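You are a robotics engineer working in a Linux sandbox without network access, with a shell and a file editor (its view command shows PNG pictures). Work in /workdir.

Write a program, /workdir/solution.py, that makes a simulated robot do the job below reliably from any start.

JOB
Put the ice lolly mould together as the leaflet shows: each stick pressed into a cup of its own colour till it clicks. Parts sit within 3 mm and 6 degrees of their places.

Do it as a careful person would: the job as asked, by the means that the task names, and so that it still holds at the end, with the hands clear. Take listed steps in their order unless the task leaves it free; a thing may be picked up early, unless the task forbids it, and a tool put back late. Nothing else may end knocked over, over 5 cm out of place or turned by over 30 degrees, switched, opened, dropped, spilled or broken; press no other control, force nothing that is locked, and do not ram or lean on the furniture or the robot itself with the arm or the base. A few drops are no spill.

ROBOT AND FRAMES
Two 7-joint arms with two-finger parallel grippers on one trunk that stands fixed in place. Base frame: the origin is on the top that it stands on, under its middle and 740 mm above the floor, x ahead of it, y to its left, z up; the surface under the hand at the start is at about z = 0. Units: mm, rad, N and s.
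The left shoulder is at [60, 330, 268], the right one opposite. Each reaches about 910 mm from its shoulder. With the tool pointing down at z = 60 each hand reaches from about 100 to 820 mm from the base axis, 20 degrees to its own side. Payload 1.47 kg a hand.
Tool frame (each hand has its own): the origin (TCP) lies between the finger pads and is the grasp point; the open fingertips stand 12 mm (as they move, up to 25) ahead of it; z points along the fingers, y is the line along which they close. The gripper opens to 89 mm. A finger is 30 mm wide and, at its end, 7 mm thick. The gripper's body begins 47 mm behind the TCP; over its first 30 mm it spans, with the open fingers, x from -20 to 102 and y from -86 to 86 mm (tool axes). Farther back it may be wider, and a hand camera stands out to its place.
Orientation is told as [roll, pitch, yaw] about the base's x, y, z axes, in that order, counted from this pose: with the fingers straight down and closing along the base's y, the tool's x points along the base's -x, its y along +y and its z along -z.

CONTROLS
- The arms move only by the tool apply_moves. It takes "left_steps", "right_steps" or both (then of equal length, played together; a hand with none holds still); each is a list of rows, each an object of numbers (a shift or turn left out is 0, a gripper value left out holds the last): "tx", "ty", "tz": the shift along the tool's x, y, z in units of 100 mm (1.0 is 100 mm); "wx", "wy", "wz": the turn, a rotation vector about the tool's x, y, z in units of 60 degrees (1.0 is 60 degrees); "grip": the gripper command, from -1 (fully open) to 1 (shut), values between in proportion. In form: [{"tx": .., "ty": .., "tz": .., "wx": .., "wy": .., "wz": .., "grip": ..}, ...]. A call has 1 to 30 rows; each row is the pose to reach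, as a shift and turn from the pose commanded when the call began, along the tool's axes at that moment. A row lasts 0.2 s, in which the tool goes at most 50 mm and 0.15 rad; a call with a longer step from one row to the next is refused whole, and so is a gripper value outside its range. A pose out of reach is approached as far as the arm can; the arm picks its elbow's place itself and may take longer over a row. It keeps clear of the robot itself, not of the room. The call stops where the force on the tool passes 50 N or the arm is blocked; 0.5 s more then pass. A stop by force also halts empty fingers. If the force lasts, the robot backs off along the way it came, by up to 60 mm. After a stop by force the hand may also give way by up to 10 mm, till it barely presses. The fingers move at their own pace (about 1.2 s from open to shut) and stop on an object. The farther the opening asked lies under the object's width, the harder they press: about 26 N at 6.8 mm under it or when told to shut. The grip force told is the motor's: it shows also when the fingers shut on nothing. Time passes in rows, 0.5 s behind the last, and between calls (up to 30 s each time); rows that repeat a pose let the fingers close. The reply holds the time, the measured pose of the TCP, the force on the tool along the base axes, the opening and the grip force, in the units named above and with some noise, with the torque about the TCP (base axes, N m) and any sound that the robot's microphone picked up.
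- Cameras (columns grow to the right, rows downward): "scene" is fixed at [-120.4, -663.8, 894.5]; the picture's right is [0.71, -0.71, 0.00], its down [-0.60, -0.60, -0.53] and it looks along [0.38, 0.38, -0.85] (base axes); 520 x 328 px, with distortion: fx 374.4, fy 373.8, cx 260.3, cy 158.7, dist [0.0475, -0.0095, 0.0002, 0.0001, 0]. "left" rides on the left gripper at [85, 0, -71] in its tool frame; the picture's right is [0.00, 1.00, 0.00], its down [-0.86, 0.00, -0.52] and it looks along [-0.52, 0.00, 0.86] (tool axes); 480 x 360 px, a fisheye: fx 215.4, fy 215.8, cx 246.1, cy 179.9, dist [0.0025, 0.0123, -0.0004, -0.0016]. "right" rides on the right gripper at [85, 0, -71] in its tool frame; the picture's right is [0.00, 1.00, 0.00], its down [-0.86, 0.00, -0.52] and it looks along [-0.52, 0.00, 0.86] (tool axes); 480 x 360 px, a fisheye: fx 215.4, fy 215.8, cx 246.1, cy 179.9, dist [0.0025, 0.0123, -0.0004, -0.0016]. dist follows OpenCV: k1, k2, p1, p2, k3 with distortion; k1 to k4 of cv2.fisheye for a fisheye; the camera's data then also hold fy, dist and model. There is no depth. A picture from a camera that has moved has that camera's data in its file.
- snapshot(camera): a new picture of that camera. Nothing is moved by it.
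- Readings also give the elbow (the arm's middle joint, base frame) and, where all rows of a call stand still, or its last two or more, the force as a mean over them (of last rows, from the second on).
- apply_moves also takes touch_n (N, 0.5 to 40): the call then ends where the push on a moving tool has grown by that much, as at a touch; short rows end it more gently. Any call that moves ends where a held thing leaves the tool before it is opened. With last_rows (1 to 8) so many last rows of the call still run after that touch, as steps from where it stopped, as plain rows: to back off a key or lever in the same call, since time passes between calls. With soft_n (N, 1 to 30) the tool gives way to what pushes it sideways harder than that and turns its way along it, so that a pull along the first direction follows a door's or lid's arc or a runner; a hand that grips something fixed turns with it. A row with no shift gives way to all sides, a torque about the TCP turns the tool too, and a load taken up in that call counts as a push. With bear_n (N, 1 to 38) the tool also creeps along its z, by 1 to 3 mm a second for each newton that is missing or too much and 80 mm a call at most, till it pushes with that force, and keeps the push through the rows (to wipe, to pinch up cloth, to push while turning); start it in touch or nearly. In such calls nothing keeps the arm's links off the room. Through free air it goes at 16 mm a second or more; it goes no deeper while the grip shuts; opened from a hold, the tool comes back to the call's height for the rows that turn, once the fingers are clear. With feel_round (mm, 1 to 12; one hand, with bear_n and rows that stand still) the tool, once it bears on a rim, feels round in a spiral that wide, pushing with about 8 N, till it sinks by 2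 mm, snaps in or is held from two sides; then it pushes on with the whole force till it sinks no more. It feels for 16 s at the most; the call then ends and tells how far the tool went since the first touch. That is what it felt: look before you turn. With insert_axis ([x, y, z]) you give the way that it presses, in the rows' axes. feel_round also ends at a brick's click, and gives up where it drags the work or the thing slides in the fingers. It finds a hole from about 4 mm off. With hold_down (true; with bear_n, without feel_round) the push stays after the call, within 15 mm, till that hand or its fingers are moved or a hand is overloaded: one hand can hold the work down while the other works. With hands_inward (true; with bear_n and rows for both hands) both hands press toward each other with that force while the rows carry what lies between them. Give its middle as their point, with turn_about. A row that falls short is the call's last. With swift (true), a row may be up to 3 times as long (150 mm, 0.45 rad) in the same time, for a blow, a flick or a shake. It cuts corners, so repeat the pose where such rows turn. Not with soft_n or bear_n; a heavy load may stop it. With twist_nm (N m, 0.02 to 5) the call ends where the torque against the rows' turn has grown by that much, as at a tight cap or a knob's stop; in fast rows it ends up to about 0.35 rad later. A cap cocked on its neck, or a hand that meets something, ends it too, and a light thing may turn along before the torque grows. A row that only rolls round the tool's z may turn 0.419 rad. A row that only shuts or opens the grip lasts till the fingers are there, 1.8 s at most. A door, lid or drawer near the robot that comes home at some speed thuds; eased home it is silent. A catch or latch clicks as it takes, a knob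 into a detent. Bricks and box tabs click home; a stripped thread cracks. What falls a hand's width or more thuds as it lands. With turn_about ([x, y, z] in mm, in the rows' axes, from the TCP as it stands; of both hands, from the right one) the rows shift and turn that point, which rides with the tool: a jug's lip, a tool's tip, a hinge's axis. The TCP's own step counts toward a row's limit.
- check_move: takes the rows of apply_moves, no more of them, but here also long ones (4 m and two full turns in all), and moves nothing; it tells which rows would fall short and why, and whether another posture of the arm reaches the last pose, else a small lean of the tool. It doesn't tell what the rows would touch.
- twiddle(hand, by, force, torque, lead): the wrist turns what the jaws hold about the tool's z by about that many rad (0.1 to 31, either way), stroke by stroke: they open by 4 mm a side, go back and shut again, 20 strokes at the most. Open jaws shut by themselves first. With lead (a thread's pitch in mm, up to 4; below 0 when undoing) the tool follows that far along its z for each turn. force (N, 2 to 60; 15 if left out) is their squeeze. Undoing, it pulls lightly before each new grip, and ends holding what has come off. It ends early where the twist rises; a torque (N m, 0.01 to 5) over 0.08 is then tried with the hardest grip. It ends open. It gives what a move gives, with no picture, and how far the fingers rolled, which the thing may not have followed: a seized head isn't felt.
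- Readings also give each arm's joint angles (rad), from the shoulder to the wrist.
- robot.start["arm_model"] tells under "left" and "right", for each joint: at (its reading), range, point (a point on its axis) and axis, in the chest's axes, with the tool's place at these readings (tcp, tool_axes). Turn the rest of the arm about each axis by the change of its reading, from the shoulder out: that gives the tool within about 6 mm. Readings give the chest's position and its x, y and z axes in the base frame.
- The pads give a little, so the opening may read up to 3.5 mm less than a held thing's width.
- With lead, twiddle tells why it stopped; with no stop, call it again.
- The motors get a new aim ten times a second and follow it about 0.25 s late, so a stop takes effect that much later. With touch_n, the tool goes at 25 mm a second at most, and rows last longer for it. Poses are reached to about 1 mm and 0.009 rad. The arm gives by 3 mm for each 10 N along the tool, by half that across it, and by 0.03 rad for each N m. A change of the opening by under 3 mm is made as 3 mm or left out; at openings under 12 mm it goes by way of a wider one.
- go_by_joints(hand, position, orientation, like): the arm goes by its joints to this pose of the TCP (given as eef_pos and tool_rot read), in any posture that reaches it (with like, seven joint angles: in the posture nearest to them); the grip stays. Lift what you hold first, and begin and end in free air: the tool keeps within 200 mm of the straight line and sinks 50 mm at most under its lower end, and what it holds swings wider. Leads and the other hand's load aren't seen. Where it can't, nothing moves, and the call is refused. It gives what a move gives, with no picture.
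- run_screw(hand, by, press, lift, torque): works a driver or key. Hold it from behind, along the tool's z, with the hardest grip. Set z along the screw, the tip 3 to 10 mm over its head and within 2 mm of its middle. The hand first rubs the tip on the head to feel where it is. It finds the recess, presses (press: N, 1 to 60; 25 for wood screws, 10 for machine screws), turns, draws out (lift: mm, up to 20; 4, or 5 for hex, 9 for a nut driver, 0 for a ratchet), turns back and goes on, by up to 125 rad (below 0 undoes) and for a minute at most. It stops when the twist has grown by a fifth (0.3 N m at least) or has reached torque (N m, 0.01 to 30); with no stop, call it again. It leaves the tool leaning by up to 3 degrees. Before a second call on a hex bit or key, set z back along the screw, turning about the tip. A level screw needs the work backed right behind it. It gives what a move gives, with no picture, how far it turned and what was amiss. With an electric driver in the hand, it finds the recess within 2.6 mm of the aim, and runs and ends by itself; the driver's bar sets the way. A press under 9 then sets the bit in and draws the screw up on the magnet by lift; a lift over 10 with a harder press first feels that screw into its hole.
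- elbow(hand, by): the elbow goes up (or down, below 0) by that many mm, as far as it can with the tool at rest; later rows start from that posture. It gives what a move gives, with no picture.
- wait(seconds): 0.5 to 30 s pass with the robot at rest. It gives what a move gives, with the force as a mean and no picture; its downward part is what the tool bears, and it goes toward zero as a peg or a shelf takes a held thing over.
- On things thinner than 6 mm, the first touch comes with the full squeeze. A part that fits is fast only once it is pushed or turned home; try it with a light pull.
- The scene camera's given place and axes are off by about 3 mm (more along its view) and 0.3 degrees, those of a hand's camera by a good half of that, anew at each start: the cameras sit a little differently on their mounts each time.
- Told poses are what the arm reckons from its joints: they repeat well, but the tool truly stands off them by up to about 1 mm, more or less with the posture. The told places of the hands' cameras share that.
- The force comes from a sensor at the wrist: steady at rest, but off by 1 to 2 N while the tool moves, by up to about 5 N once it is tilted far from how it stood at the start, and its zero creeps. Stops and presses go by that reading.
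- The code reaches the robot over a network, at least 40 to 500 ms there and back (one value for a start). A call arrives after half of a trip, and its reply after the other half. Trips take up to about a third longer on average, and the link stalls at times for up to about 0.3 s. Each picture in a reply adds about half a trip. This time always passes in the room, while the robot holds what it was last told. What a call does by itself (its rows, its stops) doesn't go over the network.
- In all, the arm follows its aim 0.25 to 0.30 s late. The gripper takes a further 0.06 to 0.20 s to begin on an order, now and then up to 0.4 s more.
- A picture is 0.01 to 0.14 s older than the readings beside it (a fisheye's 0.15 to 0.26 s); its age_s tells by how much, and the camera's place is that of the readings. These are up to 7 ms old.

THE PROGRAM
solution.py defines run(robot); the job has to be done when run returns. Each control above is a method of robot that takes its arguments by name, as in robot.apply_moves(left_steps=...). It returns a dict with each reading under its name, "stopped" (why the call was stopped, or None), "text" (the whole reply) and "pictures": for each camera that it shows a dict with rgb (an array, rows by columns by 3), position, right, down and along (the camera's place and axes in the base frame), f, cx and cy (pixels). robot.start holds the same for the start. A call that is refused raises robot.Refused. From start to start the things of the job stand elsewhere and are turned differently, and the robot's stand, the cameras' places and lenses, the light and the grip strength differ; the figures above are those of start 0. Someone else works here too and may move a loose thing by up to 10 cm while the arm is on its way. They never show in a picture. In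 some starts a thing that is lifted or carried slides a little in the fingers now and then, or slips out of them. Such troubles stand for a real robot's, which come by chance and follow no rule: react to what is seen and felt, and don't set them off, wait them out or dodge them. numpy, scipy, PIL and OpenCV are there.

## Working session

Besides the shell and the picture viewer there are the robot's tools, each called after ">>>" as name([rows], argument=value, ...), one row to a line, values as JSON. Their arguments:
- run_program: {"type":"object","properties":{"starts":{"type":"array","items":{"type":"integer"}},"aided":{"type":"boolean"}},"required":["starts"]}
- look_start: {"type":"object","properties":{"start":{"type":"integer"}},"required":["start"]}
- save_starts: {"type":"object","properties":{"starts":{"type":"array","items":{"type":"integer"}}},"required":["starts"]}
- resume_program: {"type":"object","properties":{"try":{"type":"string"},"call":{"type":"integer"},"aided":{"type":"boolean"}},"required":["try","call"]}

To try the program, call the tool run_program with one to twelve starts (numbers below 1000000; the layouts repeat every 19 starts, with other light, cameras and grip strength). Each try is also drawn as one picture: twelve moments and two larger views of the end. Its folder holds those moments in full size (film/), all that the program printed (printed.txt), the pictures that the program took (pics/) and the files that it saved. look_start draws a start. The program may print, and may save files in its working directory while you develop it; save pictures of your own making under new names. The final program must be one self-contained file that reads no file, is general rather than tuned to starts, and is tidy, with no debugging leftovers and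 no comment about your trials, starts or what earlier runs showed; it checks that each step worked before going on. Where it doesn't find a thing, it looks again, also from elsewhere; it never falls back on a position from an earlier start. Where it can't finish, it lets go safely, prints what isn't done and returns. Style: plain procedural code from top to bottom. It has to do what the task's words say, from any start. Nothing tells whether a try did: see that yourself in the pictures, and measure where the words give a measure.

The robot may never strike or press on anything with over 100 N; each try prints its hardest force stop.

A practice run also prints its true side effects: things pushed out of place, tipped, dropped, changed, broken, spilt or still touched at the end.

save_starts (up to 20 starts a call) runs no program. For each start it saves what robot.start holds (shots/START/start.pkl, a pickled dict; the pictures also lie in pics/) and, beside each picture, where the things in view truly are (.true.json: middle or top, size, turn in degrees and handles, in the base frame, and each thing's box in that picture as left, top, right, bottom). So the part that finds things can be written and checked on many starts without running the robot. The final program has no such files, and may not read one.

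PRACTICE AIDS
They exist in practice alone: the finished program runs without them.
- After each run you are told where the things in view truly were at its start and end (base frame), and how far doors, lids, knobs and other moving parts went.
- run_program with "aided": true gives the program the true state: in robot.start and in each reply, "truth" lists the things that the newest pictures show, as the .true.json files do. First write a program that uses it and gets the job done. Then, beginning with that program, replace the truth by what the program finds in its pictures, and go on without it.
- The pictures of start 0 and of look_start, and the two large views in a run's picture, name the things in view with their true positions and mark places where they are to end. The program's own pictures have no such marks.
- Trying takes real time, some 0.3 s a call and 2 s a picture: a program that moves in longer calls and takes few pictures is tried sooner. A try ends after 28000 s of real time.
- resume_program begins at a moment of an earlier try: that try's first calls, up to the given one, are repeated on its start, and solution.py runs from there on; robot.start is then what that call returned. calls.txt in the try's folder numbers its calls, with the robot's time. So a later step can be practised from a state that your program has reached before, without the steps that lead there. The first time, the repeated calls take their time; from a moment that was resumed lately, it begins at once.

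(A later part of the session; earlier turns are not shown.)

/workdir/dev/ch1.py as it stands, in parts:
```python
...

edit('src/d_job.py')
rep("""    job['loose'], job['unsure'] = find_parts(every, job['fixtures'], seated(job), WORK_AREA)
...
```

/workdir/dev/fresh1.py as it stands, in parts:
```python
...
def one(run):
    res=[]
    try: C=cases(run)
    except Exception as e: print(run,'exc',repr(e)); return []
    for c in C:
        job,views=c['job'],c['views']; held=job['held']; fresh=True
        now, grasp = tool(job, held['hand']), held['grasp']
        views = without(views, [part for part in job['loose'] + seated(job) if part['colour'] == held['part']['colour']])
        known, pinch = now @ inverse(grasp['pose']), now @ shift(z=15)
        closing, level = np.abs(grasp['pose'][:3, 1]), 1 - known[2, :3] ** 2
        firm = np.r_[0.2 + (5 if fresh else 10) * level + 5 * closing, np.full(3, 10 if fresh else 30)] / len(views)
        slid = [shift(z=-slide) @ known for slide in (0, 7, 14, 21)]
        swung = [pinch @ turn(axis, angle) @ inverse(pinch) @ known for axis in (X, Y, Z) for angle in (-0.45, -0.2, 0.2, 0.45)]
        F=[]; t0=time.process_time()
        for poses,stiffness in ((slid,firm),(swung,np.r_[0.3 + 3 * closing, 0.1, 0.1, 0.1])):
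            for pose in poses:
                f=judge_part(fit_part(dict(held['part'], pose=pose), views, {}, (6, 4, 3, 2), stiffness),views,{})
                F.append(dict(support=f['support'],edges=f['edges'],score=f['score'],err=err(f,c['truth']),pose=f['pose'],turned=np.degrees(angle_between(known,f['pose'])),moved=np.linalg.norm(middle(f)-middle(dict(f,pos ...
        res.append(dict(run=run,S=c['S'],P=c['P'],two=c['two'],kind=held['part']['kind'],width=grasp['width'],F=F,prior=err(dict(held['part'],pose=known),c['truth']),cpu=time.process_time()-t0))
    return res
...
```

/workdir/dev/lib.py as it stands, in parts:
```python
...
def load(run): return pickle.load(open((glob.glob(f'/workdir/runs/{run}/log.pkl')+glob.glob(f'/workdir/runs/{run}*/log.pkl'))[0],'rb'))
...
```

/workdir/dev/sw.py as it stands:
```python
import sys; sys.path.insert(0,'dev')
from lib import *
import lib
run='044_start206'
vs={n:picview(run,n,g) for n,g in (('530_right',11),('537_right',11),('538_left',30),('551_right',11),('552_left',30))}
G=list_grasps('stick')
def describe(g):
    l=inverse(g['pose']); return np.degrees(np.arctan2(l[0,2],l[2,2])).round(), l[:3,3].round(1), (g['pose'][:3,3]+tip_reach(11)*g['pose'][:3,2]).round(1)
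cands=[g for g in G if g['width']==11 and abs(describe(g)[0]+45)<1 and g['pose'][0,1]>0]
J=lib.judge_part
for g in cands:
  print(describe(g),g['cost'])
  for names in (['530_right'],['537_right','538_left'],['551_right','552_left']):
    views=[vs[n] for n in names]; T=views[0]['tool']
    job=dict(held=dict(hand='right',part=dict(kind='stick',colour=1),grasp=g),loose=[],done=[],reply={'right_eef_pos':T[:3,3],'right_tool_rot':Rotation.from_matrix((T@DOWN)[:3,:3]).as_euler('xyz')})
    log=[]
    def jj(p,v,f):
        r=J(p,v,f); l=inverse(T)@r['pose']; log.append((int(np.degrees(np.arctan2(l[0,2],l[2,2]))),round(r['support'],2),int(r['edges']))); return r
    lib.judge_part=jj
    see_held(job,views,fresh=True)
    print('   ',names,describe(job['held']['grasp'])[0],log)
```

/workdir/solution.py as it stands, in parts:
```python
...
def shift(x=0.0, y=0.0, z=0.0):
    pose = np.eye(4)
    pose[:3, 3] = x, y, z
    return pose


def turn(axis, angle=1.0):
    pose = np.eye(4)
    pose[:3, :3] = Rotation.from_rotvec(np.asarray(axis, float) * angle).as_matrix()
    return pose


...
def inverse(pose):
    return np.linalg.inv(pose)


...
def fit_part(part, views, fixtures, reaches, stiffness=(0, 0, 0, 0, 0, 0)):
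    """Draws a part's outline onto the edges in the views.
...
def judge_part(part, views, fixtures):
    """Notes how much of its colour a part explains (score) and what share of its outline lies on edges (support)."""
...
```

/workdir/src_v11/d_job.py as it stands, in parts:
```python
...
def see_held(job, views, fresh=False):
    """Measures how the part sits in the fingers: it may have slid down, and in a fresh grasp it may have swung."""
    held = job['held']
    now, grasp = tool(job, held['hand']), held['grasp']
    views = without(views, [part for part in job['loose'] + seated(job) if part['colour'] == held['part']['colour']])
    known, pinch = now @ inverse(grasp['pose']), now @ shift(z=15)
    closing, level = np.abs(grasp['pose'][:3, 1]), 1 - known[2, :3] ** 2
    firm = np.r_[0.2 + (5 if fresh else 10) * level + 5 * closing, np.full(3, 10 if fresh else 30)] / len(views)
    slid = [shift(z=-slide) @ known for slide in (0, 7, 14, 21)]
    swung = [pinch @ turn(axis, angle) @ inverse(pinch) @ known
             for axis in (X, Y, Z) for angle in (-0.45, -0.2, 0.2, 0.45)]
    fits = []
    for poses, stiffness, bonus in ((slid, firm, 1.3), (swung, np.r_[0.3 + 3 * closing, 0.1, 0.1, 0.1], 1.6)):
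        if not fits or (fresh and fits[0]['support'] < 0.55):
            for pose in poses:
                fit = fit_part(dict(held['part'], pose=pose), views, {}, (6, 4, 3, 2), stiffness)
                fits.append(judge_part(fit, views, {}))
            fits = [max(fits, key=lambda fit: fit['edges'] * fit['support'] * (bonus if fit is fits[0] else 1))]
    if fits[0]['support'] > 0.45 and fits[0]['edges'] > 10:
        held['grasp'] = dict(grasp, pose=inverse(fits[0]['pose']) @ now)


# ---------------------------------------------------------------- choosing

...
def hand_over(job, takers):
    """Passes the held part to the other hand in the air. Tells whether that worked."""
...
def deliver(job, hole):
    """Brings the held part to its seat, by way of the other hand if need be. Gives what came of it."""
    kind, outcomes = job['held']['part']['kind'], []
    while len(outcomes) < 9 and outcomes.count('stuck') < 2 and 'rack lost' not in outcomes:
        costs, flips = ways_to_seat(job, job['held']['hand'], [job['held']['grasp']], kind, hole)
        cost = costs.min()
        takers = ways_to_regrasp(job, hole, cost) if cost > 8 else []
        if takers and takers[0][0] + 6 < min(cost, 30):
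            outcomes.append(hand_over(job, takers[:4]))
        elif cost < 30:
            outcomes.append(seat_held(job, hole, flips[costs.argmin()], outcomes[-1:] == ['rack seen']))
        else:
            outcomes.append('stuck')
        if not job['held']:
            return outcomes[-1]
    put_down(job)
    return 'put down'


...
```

```bash
cd /workdir/dev && cat > fresh2.py <<'E'
import pickle,numpy as np
R=pickle.load(open('fresh.pkl','rb'))
def decide(r,gate,bonus):
    F=r['F']; q=lambda f:f['edges']*f['support']
    b=max(F[:4],key=lambda f:q(f)*(1.3 if f is F[0] else 1))
    if b['support']<gate: b=max([b]+F[4:],key=lambda f:q(f)*(bonus if f is b else 1))
    return b if b['support']>0.45 and b['edges']>10 else dict(err=r['prior'],support=0,edges=0,turned=0,moved=0)
A=[r for r in R if r['prior']]
print(len(R),len(A))
for gate,bonus in ((0.55,1.6),(0.7,1.6),(0.8,1.6),(2,1.6),(2,1.4),(2,2)):
    E=np.array([decide(r,gate,bonus)['err'] for r in A])
    print(gate,bonus,'mean',E[:,0].mean().round(3),np.abs(E[:,1]).mean().round(3),'>4mm',(E[:,0]>4).sum(),'>6mm',(E[:,0]>6).sum(),'>6deg',(np.abs(E[:,1])>6).sum(),'>10deg',(np.abs(E[:,1])>10).sum())
f=lambda d:f"sup{d['support']:.2f} e{d['edges']:.0f} turned{d['turned']:.0f} moved{d['moved']:.0f} err{np.round(d['err'],1) if d['err'] else None}"
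for r in R:
    a,b=decide(r,0.55,1.6),decide(r,2,1.6)
    if a['edges']!=b['edges']: print(r['run'],r['S'],r['kind'],r['width'],'two' if r['two'] else 'one','|',f(a),'|',f(b))
print('remaining bad')
for r in A:
    b=decide(r,2,1.6)
    if b['err'][0]>6 or abs(b['err'][1])>8:
        best=min(r['F'],key=lambda d:d['err'][0]+abs(d['err'][1])/2)
        print(r['run'],r['S'],r['kind'],r['width'],'two' if r['two'] else 'one','|',f(b),'| best',f(best))
E
python fresh2.py
```

```text
1527 1522
0.55 1.6 mean 1.382 1.086 >4mm 19 >6mm 9 >6deg 15 >10deg 9
0.7 1.6 mean 1.386 1.085 >4mm 20 >6mm 10 >6deg 15 >10deg 10
0.8 1.6 mean 1.384 1.084 >4mm 20 >6mm 10 >6deg 15 >10deg 10
2 1.6 mean 1.384 1.084 >4mm 20 >6mm 10 >6deg 15 >10deg 10
2 1.4 mean 1.396 1.118 >4mm 25 >6mm 13 >6deg 18 >10deg 14
2 2 mean 1.371 1.049 >4mm 18 >6mm 8 >6deg 12 >10deg 6
015_start2 57 stick 9 one | sup0.69 e66 turned0 moved4 err[ 2.  -0.1] | sup0.94 e89 turned5 moved5 err[0.2 0.5]
015_start8 49 stick 9 one | sup0.67 e55 turned2 moved2 err[1.8 5.4] | sup0.93 e73 turned9 moved4 err[ 0.9 -0.3]
018_start50 40 stick 48 one | sup0.56 e50 turned0 moved1 err[2.3 6.9] | sup0.82 e74 turned11 moved4 err[ 2.3 -3.5]
019_start60 28 cup 41 one | sup0.56 e26 turned0 moved0 err[0.6 1.8] | sup0.65 e41 turned14 moved4 err[ 3.8 15.6]
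019_start69 58 stick 9 one | sup0.66 e56 turned1 moved3 err[2.  0.8] | sup0.90 e75 turned2 moved5 err[ 1.9 -0.4]
019_start72 31 cup 41 one | sup0.73 e28 turned1 moved1 err[1.1 1.2] | sup0.96 e36 turned4 moved1 err[1.  3.9]
019_start72 71 stick 9 one | sup0.64 e44 turned0 moved4 err[ 2.3 -0. ] | sup0.89 e60 turned3 moved5 err[1.5 2.4]
019_start75 47 stick 8 one | sup0.60 e24 turned0 moved1 err[ 2. -0.] | sup0.81 e29 turned2 moved2 err[1.4 0.4]
019_start75 72 stick 9 one | sup0.69 e49 turned2 moved4 err[1.4 5.3] | sup0.89 e64 turned6 moved4 err[0.5 1.1]
024_start77 11 cup 24 one | sup0.65 e31 turned1 moved1 err[2.  0.2] | sup0.89 e47 turned2 moved3 err[1.4 0.1]
024_start77 29 cup 41 two | sup0.64 e40 turned2 moved1 err[ 1.5 -0.3] | sup0.78 e54 turned9 moved2 err[1.8 1.3]
024_start78 80 stick 9 one | sup0.70 e66 turned1 moved3 err[1.6 2.1] | sup0.91 e85 turned4 moved4 err[1.6 1.6]
027_start112 77 stick 9 one | sup0.73 e53 turned1 moved3 err[1.8 1.5] | sup0.95 e69 turned2 moved5 err[0.3 0. ]
027_start115 13 cup 24 one | sup0.69 e35 turned1 moved1 err[0.4 0.9] | sup0.87 e45 turned3 moved4 err[3.1 0.4]
027_start116 52 stick 9 one | sup0.66 e57 turned3 moved3 err[1.6 5.3] | sup0.94 e86 turned8 moved4 err[ 0.5 -0.6]
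027_start128 33 stick 8 one | sup0.59 e24 turned0 moved1 err[1.5 0.7] | sup0.95 e24 turned12 moved5 err[ 4.  12.6]
030_start111 67 stick 8 two | sup0.67 e26 turned2 moved3 err[ 4.1 -1.2] | sup0.79 e41 turned3 moved7 err[ 8.2 -2.4]
031_start135 52 stick 9 one | sup0.73 e66 turned2 moved3 err[2.  2.6] | sup0.92 e85 turned4 moved5 err[ 0.8 -0. ]
031_start149 49 stick 11 two | sup0.62 e35 turned0 moved3 err[  2.8 -13.9] | sup0.82 e53 turned14 moved1 err[ 2.3 -0.7]
037_start175 54 stick 9 one | sup0.64 e48 turned1 moved2 err[2.3 1.4] | sup0.89 e71 turned2 moved6 err[2.  0.1]
remaining bad
018_start47 42 stick 9 one | sup0.90 e59 turned1 moved1 err[  6.8 -11.6] | best sup0.39 e24 turned21 moved7 err[6.7 5.8]
019_start60 28 cup 41 one | sup0.65 e41 turned14 moved4 err[ 3.8 15.6] | best sup0.56 e26 turned0 moved0 err[0.6 1.8]
019_start60 49 cup 42 one | sup0.65 e45 turned27 moved15 err[ 14.3 -26.7] | best sup0.54 e32 turned0 moved1 err[1. 0.]
019_start66 15 cup 24 one | sup0.57 e28 turned1 moved21 err[ 74.9 -59.3] | best sup0.57 e28 turned1 moved21 err[ 74.9 -59.3]
023_start60 46 stick 9 one | sup0.78 e71 turned15 moved5 err[ 6.4 -3.1] | best sup0.70 e63 turned6 moved5 err[ 2.5 -2.6]
024_start78 26 cup 41 one | sup0.00 e0 turned0 moved0 err[ 21.9 168.5] | best sup0.05 e5 turned1 moved21 err[  6.9 169. ]
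024_start78 29 cup 41 two | sup0.00 e0 turned0 moved0 err[22.4 36.3] | best sup0.30 e23 turned14 moved2 err[23.4 23.7]
024_start78 30 cup 24 two | sup0.00 e0 turned0 moved0 err[21.7 28.1] | best sup0.22 e18 turned21 moved15 err[26.3  7.6]
027_start128 33 stick 8 one | sup0.95 e24 turned12 moved5 err[ 4.  12.6] | best sup0.42 e12 turned19 moved1 err[0.6 1. ]
027_start130 19 cup 41 one | sup0.76 e37 turned0 moved2 err[ 0.7 10. ] | best sup0.81 e40 turned9 moved2 err[1.5 1.5]
027_start130 21 cup 41 two | sup0.55 e35 turned1 moved2 err[3.5 8.5] | best sup0.66 e45 turned10 moved1 err[ 1.7 -0.4]
030_start111 48 stick 8 one | sup0.89 e23 turned13 moved5 err[ 5.6 13.9] | best sup0.55 e21 turned0 moved1 err[1.2 0.5]
030_start111 67 stick 8 two | sup0.79 e41 turned3 moved7 err[ 8.2 -2.4] | best sup0.67 e26 turned2 moved3 err[ 4.1 -1.2]
031_start149 47 stick 11 one | sup0.77 e30 turned31 moved14 err[  1.6 -10.2] | best sup0.77 e30 turned31 moved14 err[  1.6 -10.2]
037_start175 44 stick 8 one | sup0.47 e19 turned0 moved21 err[21.   0.3] | best sup0.38 e14 turned0 moved1 err[0.9 0.2]
042_start183 19 cup 41 one | sup0.75 e23 turned0 moved3 err[8.8 3. ] | best sup0.48 e24 turned18 moved3 err[6.6 2.7]
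```

```bash
cd /workdir/dev && sed -i 's/for axis in (X, Y, Z) for angle in (-0.45, -0.2, 0.2, 0.45)\]/for axis in (X, Y, Z) for angle in (-0.45, -0.2, 0.2, 0.45)]+[pinch @ turn(Y, angle) @ inverse(pinch) @ known for angle in (-0.7,0.7,-0.95,0.95,-1.2,1.2)]/' fresh1.py && timeout 570 python fresh1.py && cat > fresh3.py <<'E'
import pickle,numpy as np
R=pickle.load(open('fresh.pkl','rb'))
def decide(r,w0,w1,n,w3=1):
    F=r['F'][:n]; W=[w0]+[w1]*3+[1]*12+[w3]*6
    b=max(zip(F,W),key=lambda x:x[0]['edges']*x[0]['support']*x[1])[0]
    return b if b['support']>0.45 and b['edges']>10 else dict(err=r['prior'],support=0,edges=0,turned=0,moved=0)
A=[r for r in R if r['prior']]
for a in ((2.08,1.6,16),(2,1.5,16),(2,1.3,16),(2.3,1.5,16),(2.3,1.7,16),(2.6,2,16),(2,1.5,18),(2,1.5,22),(2.3,1.7,18),(2.3,1.7,22)):
    E=np.array([decide(r,*a)['err'] for r in A])
    print(a,'mean',E[:,0].mean().round(3),np.abs(E[:,1]).mean().round(3),'>4mm',(E[:,0]>4).sum(),'>6mm',(E[:,0]>6).sum(),'>6deg',(np.abs(E[:,1])>6).sum(),'>10deg',(np.abs(E[:,1])>10).sum())
f=lambda d:f"sup{d['support']:.2f} e{d['edges']:.0f} turned{d['turned']:.0f} moved{d['moved']:.0f} err{np.round(d['err'],1) if d['err'] else None}"
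for r in R:
    a,b=decide(r,2.3,1.7,16),decide(r,2.3,1.7,22)
    if a['edges']!=b['edges']: print(r['run'],r['S'],r['kind'],r['width'],'two' if r['two'] else 'one','|',f(a),'|',f(b))
print('remaining bad')
for r in A:
    b=decide(r,2.3,1.7,22)
    if b['err'][0]>6 or abs(b['err'][1])>8:
        best=min(r['F'],key=lambda d:d['err'][0]+abs(d['err'][1])/2)
        print(r['run'],r['S'],r['kind'],r['width'],'two' if r['two'] else 'one','|',f(b),'| best',f(best))
E
python fresh3.py
```

```text
1527 0.16028176471185315
(2.08, 1.6, 16) mean 1.372 1.059 >4mm 18 >6mm 8 >6deg 13 >10deg 7
(2, 1.5, 16) mean 1.371 1.049 >4mm 18 >6mm 8 >6deg 12 >10deg 6
(2, 1.3, 16) mean 1.37 1.047 >4mm 18 >6mm 8 >6deg 12 >10deg 6
(2.3, 1.5, 16) mean 1.373 1.066 >4mm 18 >6mm 7 >6deg 14 >10deg 7
(2.3, 1.7, 16) mean 1.373 1.065 >4mm 18 >6mm 7 >6deg 14 >10deg 7
(2.6, 2, 16) mean 1.382 1.08 >4mm 19 >6mm 8 >6deg 15 >10deg 8
(2, 1.5, 18) mean 1.377 1.078 >4mm 19 >6mm 9 >6deg 12 >10deg 6
(2, 1.5, 22) mean 1.378 1.057 >4mm 19 >6mm 9 >6deg 12 >10deg 6
(2.3, 1.7, 18) mean 1.38 1.093 >4mm 19 >6mm 8 >6deg 14 >10deg 7
(2.3, 1.7, 22) mean 1.38 1.073 >4mm 19 >6mm 8 >6deg 14 >10deg 7
019_start66 39 cup 41 one | sup0.64 e20 turned1 moved1 err[2.4 3. ] | sup0.71 e52 turned54 moved11 err[11.5 55.3]
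024_start78 26 cup 41 one | sup0.00 e0 turned0 moved0 err[ 21.9 168.5] | sup0.54 e32 turned55 moved4 err[ 23.3 136.4]
031_start149 47 stick 11 one | sup0.77 e30 turned31 moved14 err[  1.6 -10.2] | sup0.88 e40 turned40 moved14 err[ 2.  -1.2]
remaining bad
018_start47 42 stick 9 one | sup0.90 e59 turned1 moved1 err[  6.8 -11.6] | best sup0.39 e24 turned21 moved7 err[6.7 5.8]
019_start66 15 cup 24 one | sup0.57 e28 turned1 moved21 err[ 74.9 -59.3] | best sup0.57 e28 turned1 moved21 err[ 74.9 -59.3]
019_start66 39 cup 41 one | sup0.71 e52 turned54 moved11 err[11.5 55.3] | best sup0.84 e24 turned4 moved2 err[2.8 0.1]
024_start78 26 cup 41 one | sup0.54 e32 turned55 moved4 err[ 23.3 136.4] | best sup0.30 e18 turned66 moved6 err[ 26.8 102.8]
024_start78 29 cup 41 two | sup0.00 e0 turned0 moved0 err[22.4 36.3] | best sup0.16 e13 turned33 moved5 err[24.9  3.3]
024_start78 30 cup 24 two | sup0.00 e0 turned0 moved0 err[21.7 28.1] | best sup0.22 e18 turned21 moved15 err[26.3  7.6]
027_start130 19 cup 41 one | sup0.76 e37 turned0 moved2 err[ 0.7 10. ] | best sup0.81 e40 turned9 moved2 err[1.5 1.5]
027_start130 21 cup 41 two | sup0.55 e35 turned1 moved2 err[3.5 8.5] | best sup0.66 e45 turned10 moved1 err[ 1.7 -0.4]
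031_start149 49 stick 11 two | sup0.62 e35 turned0 moved3 err[  2.8 -13.9] | best sup0.82 e53 turned14 moved1 err[ 2.3 -0.7]
037_start175 44 stick 8 one | sup0.47 e19 turned0 moved21 err[21.   0.3] | best sup0.38 e14 turned0 moved1 err[0.9 0.2]
042_start183 19 cup 41 one | sup0.75 e23 turned0 moved3 err[8.8 3. ] | best sup0.48 e24 turned18 moved3 err[6.6 2.7]
```

```bash
cd /workdir && cp -r src src_v12 && python - <<'E'
p='src/d_job.py'; s=open(p).read()
a=s.index("    slid = [shift(z=-slide) @ known for slide in (0, 7, 14, 21)]")
b=s.index("# ---------------------------------------------------------------- choosing")
s=s[:a]+'''    loose = np.r_[0.3 + 3 * closing, 0.1, 0.1, 0.1]
    guesses = [(shift(z=-slide) @ known, firm, 1.5 if slide else 2) for slide in (0, 7, 14, 21)]
    if fresh:
        guesses += [(pinch @ turn(axis, angle) @ inverse(pinch) @ known, loose, 1)
                    for axis in (X, Y, Z) for angle in (-0.45, -0.2, 0.2, 0.45)]
    fits = [fit_part(dict(held['part'], pose=pose, likelihood=likelihood), views, {}, (6, 4, 3, 2), stiffness)
            for pose, stiffness, likelihood in guesses]
    best = max((judge_part(fit, views, {}) for fit in fits),
               key=lambda fit: fit['edges'] * fit['support'] * fit['likelihood'])
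    if best['support'] > 0.45 and best['edges'] > 10:
        held['grasp'] = dict(grasp, pose=inverse(best['pose']) @ now)


'''+s[b:]
old="""    while len(outcomes) < 9 and outcomes.count('stuck') < 2 and 'rack lost' not in outcomes:
"""
new="""    limits = {'stuck': 2, 'not passed': 4, 'rack lost': 1}
    while len(outcomes) < 9 and all(outcomes.count(outcome) < limit for outcome, limit in limits.items()):
"""
assert old in s; s=s.replace(old,new)
old="outcomes.append(hand_over(job, takers[:4]))"
assert old in s; s=s.replace(old,"outcomes.append('passed' if hand_over(job, takers[:4]) else 'not passed')")
open(p,'w').write(s)
E
python dev/sw.py 2>&1 | sed 's/np.float64//g' | cut -c1-48; grep -h -c "hand_over -> FAILED" runs/0[1-4]*/log.txt | sort -n | uniq -c; ./mk.sh final; awk 'length>120' solution.py | wc -l; diff src_v12/d_job.py src/d_job.py
```

```text
((-45.0), array([14.8,  0. ,  1. ]), array([ 0. 
    ['530_right'] -12.0 [(-45, (0.26), 2), (-44,
    ['537_right', '538_left'] -13.0 [(-44, (0.1)
    ['551_right', '552_left'] -12.0 [(-45, (0.09
((-45.0), array([8.8, 0. , 1. ]), array([  0. , 
    ['530_right'] -12.0 [(-44, (0.29), 3), (-45,
    ['537_right', '538_left'] -12.0 [(-44, (0.06
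    ['551_right', '552_left'] -11.0 [(-44, (0.08
((-45.0), array([20.8,  0. ,  1. ]), array([ 0. 
    ['530_right'] -27.0 [(-44, (0.15), 1), (-44,
    ['537_right', '538_left'] -13.0 [(-44, (0.15
    ['551_right', '552_left'] -12.0 [(-45, (0.04
((-45.0), array([14.8,  0. ,  5. ]), array([ 0. 
    ['530_right'] -12.0 [(-44, (0.0), 0), (-44, 
    ['537_right', '538_left'] -13.0 [(-44, (0.08
    ['551_right', '552_left'] -12.0 [(-45, (0.11
((-45.0), array([8.8, 0. , 5. ]), array([ 0. , -
    ['530_right'] -12.0 [(-45, (0.33), 3), (-44,
    ['537_right', '538_left'] -12.0 [(-44, (0.07
    ['551_right', '552_left'] -12.0 [(-44, (0.1)
((-45.0), array([20.8,  0. ,  5. ]), array([ 0. 
    ['530_right'] -25.0 [(-44, (0.0), 0), (-44, 
    ['537_right', '538_left'] -14.0 [(-44, (0.16
    ['551_right', '552_left'] -13.0 [(-44, (0.17
     96 0
      2 1
      1 2
      1 9
1691 solution.py
0
188,199c188,198
<     slid = [shift(z=-slide) @ known for slide in (0, 7, 14, 21)]
<     swung = [pinch @ turn(axis, angle) @ inverse(pinch) @ known
<              for axis in (X, Y, Z) for angle in (-0.45, -0.2, 0.2, 0.45)]
<     fits = []
<     for poses, stiffness, bonus in ((slid, firm, 1.3), (swung, np.r_[0.3 + 3 * closing, 0.1, 0.1, 0.1], 1.6)):
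<         if not fits or (fresh and fits[0]['support'] < 0.55):
<             for pose in poses:
<                 fit = fit_part(dict(held['part'], pose=pose), views, {}, (6, 4, 3, 2), stiffness)
<                 fits.append(judge_part(fit, views, {}))
<             fits = [max(fits, key=lambda fit: fit['edges'] * fit['support'] * (bonus if fit is fits[0] else 1))]
<     if fits[0]['support'] > 0.45 and fits[0]['edges'] > 10:
<         held['grasp'] = dict(grasp, pose=inverse(fits[0]['pose']) @ now)
---
>     loose = np.r_[0.3 + 3 * closing, 0.1, 0.1, 0.1]
>     guesses = [(shift(z=-slide) @ known, firm, 1.5 if slide else 2) for slide in (0, 7, 14, 21)]
>     if fresh:
>         guesses += [(pinch @ turn(axis, angle) @ inverse(pinch) @ known, loose, 1)
>                     for axis in (X, Y, Z) for angle in (-0.45, -0.2, 0.2, 0.45)]
>     fits = [fit_part(dict(held['part'], pose=pose, likelihood=likelihood), views, {}, (6, 4, 3, 2), stiffness)
>             for pose, stiffness, likelihood in guesses]
>     best = max((judge_part(fit, views, {}) for fit in fits),
>                key=lambda fit: fit['edges'] * fit['support'] * fit['likelihood'])
>     if best['support'] > 0.45 and best['edges'] > 10:
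>         held['grasp'] = dict(grasp, pose=inverse(best['pose']) @ now)
507c506,507
<     while len(outcomes) < 9 and outcomes.count('stuck') < 2 and 'rack lost' not in outcomes:
---
>     limits = {'stuck': 2, 'not passed': 4, 'rack lost': 1}
>     while len(outcomes) < 9 and all(outcomes.count(outcome) < limit for outcome, limit in limits.items()):
512c512
<             outcomes.append(hand_over(job, takers[:4]))
---
>             outcomes.append('passed' if hand_over(job, takers[:4]) else 'not passed')
```

```bash
cd /workdir && cp solution.py dev/final_v13.py && md5sum solution.py
```

```text
98a00aef15bde001e65d1769323609c4  solution.py
```

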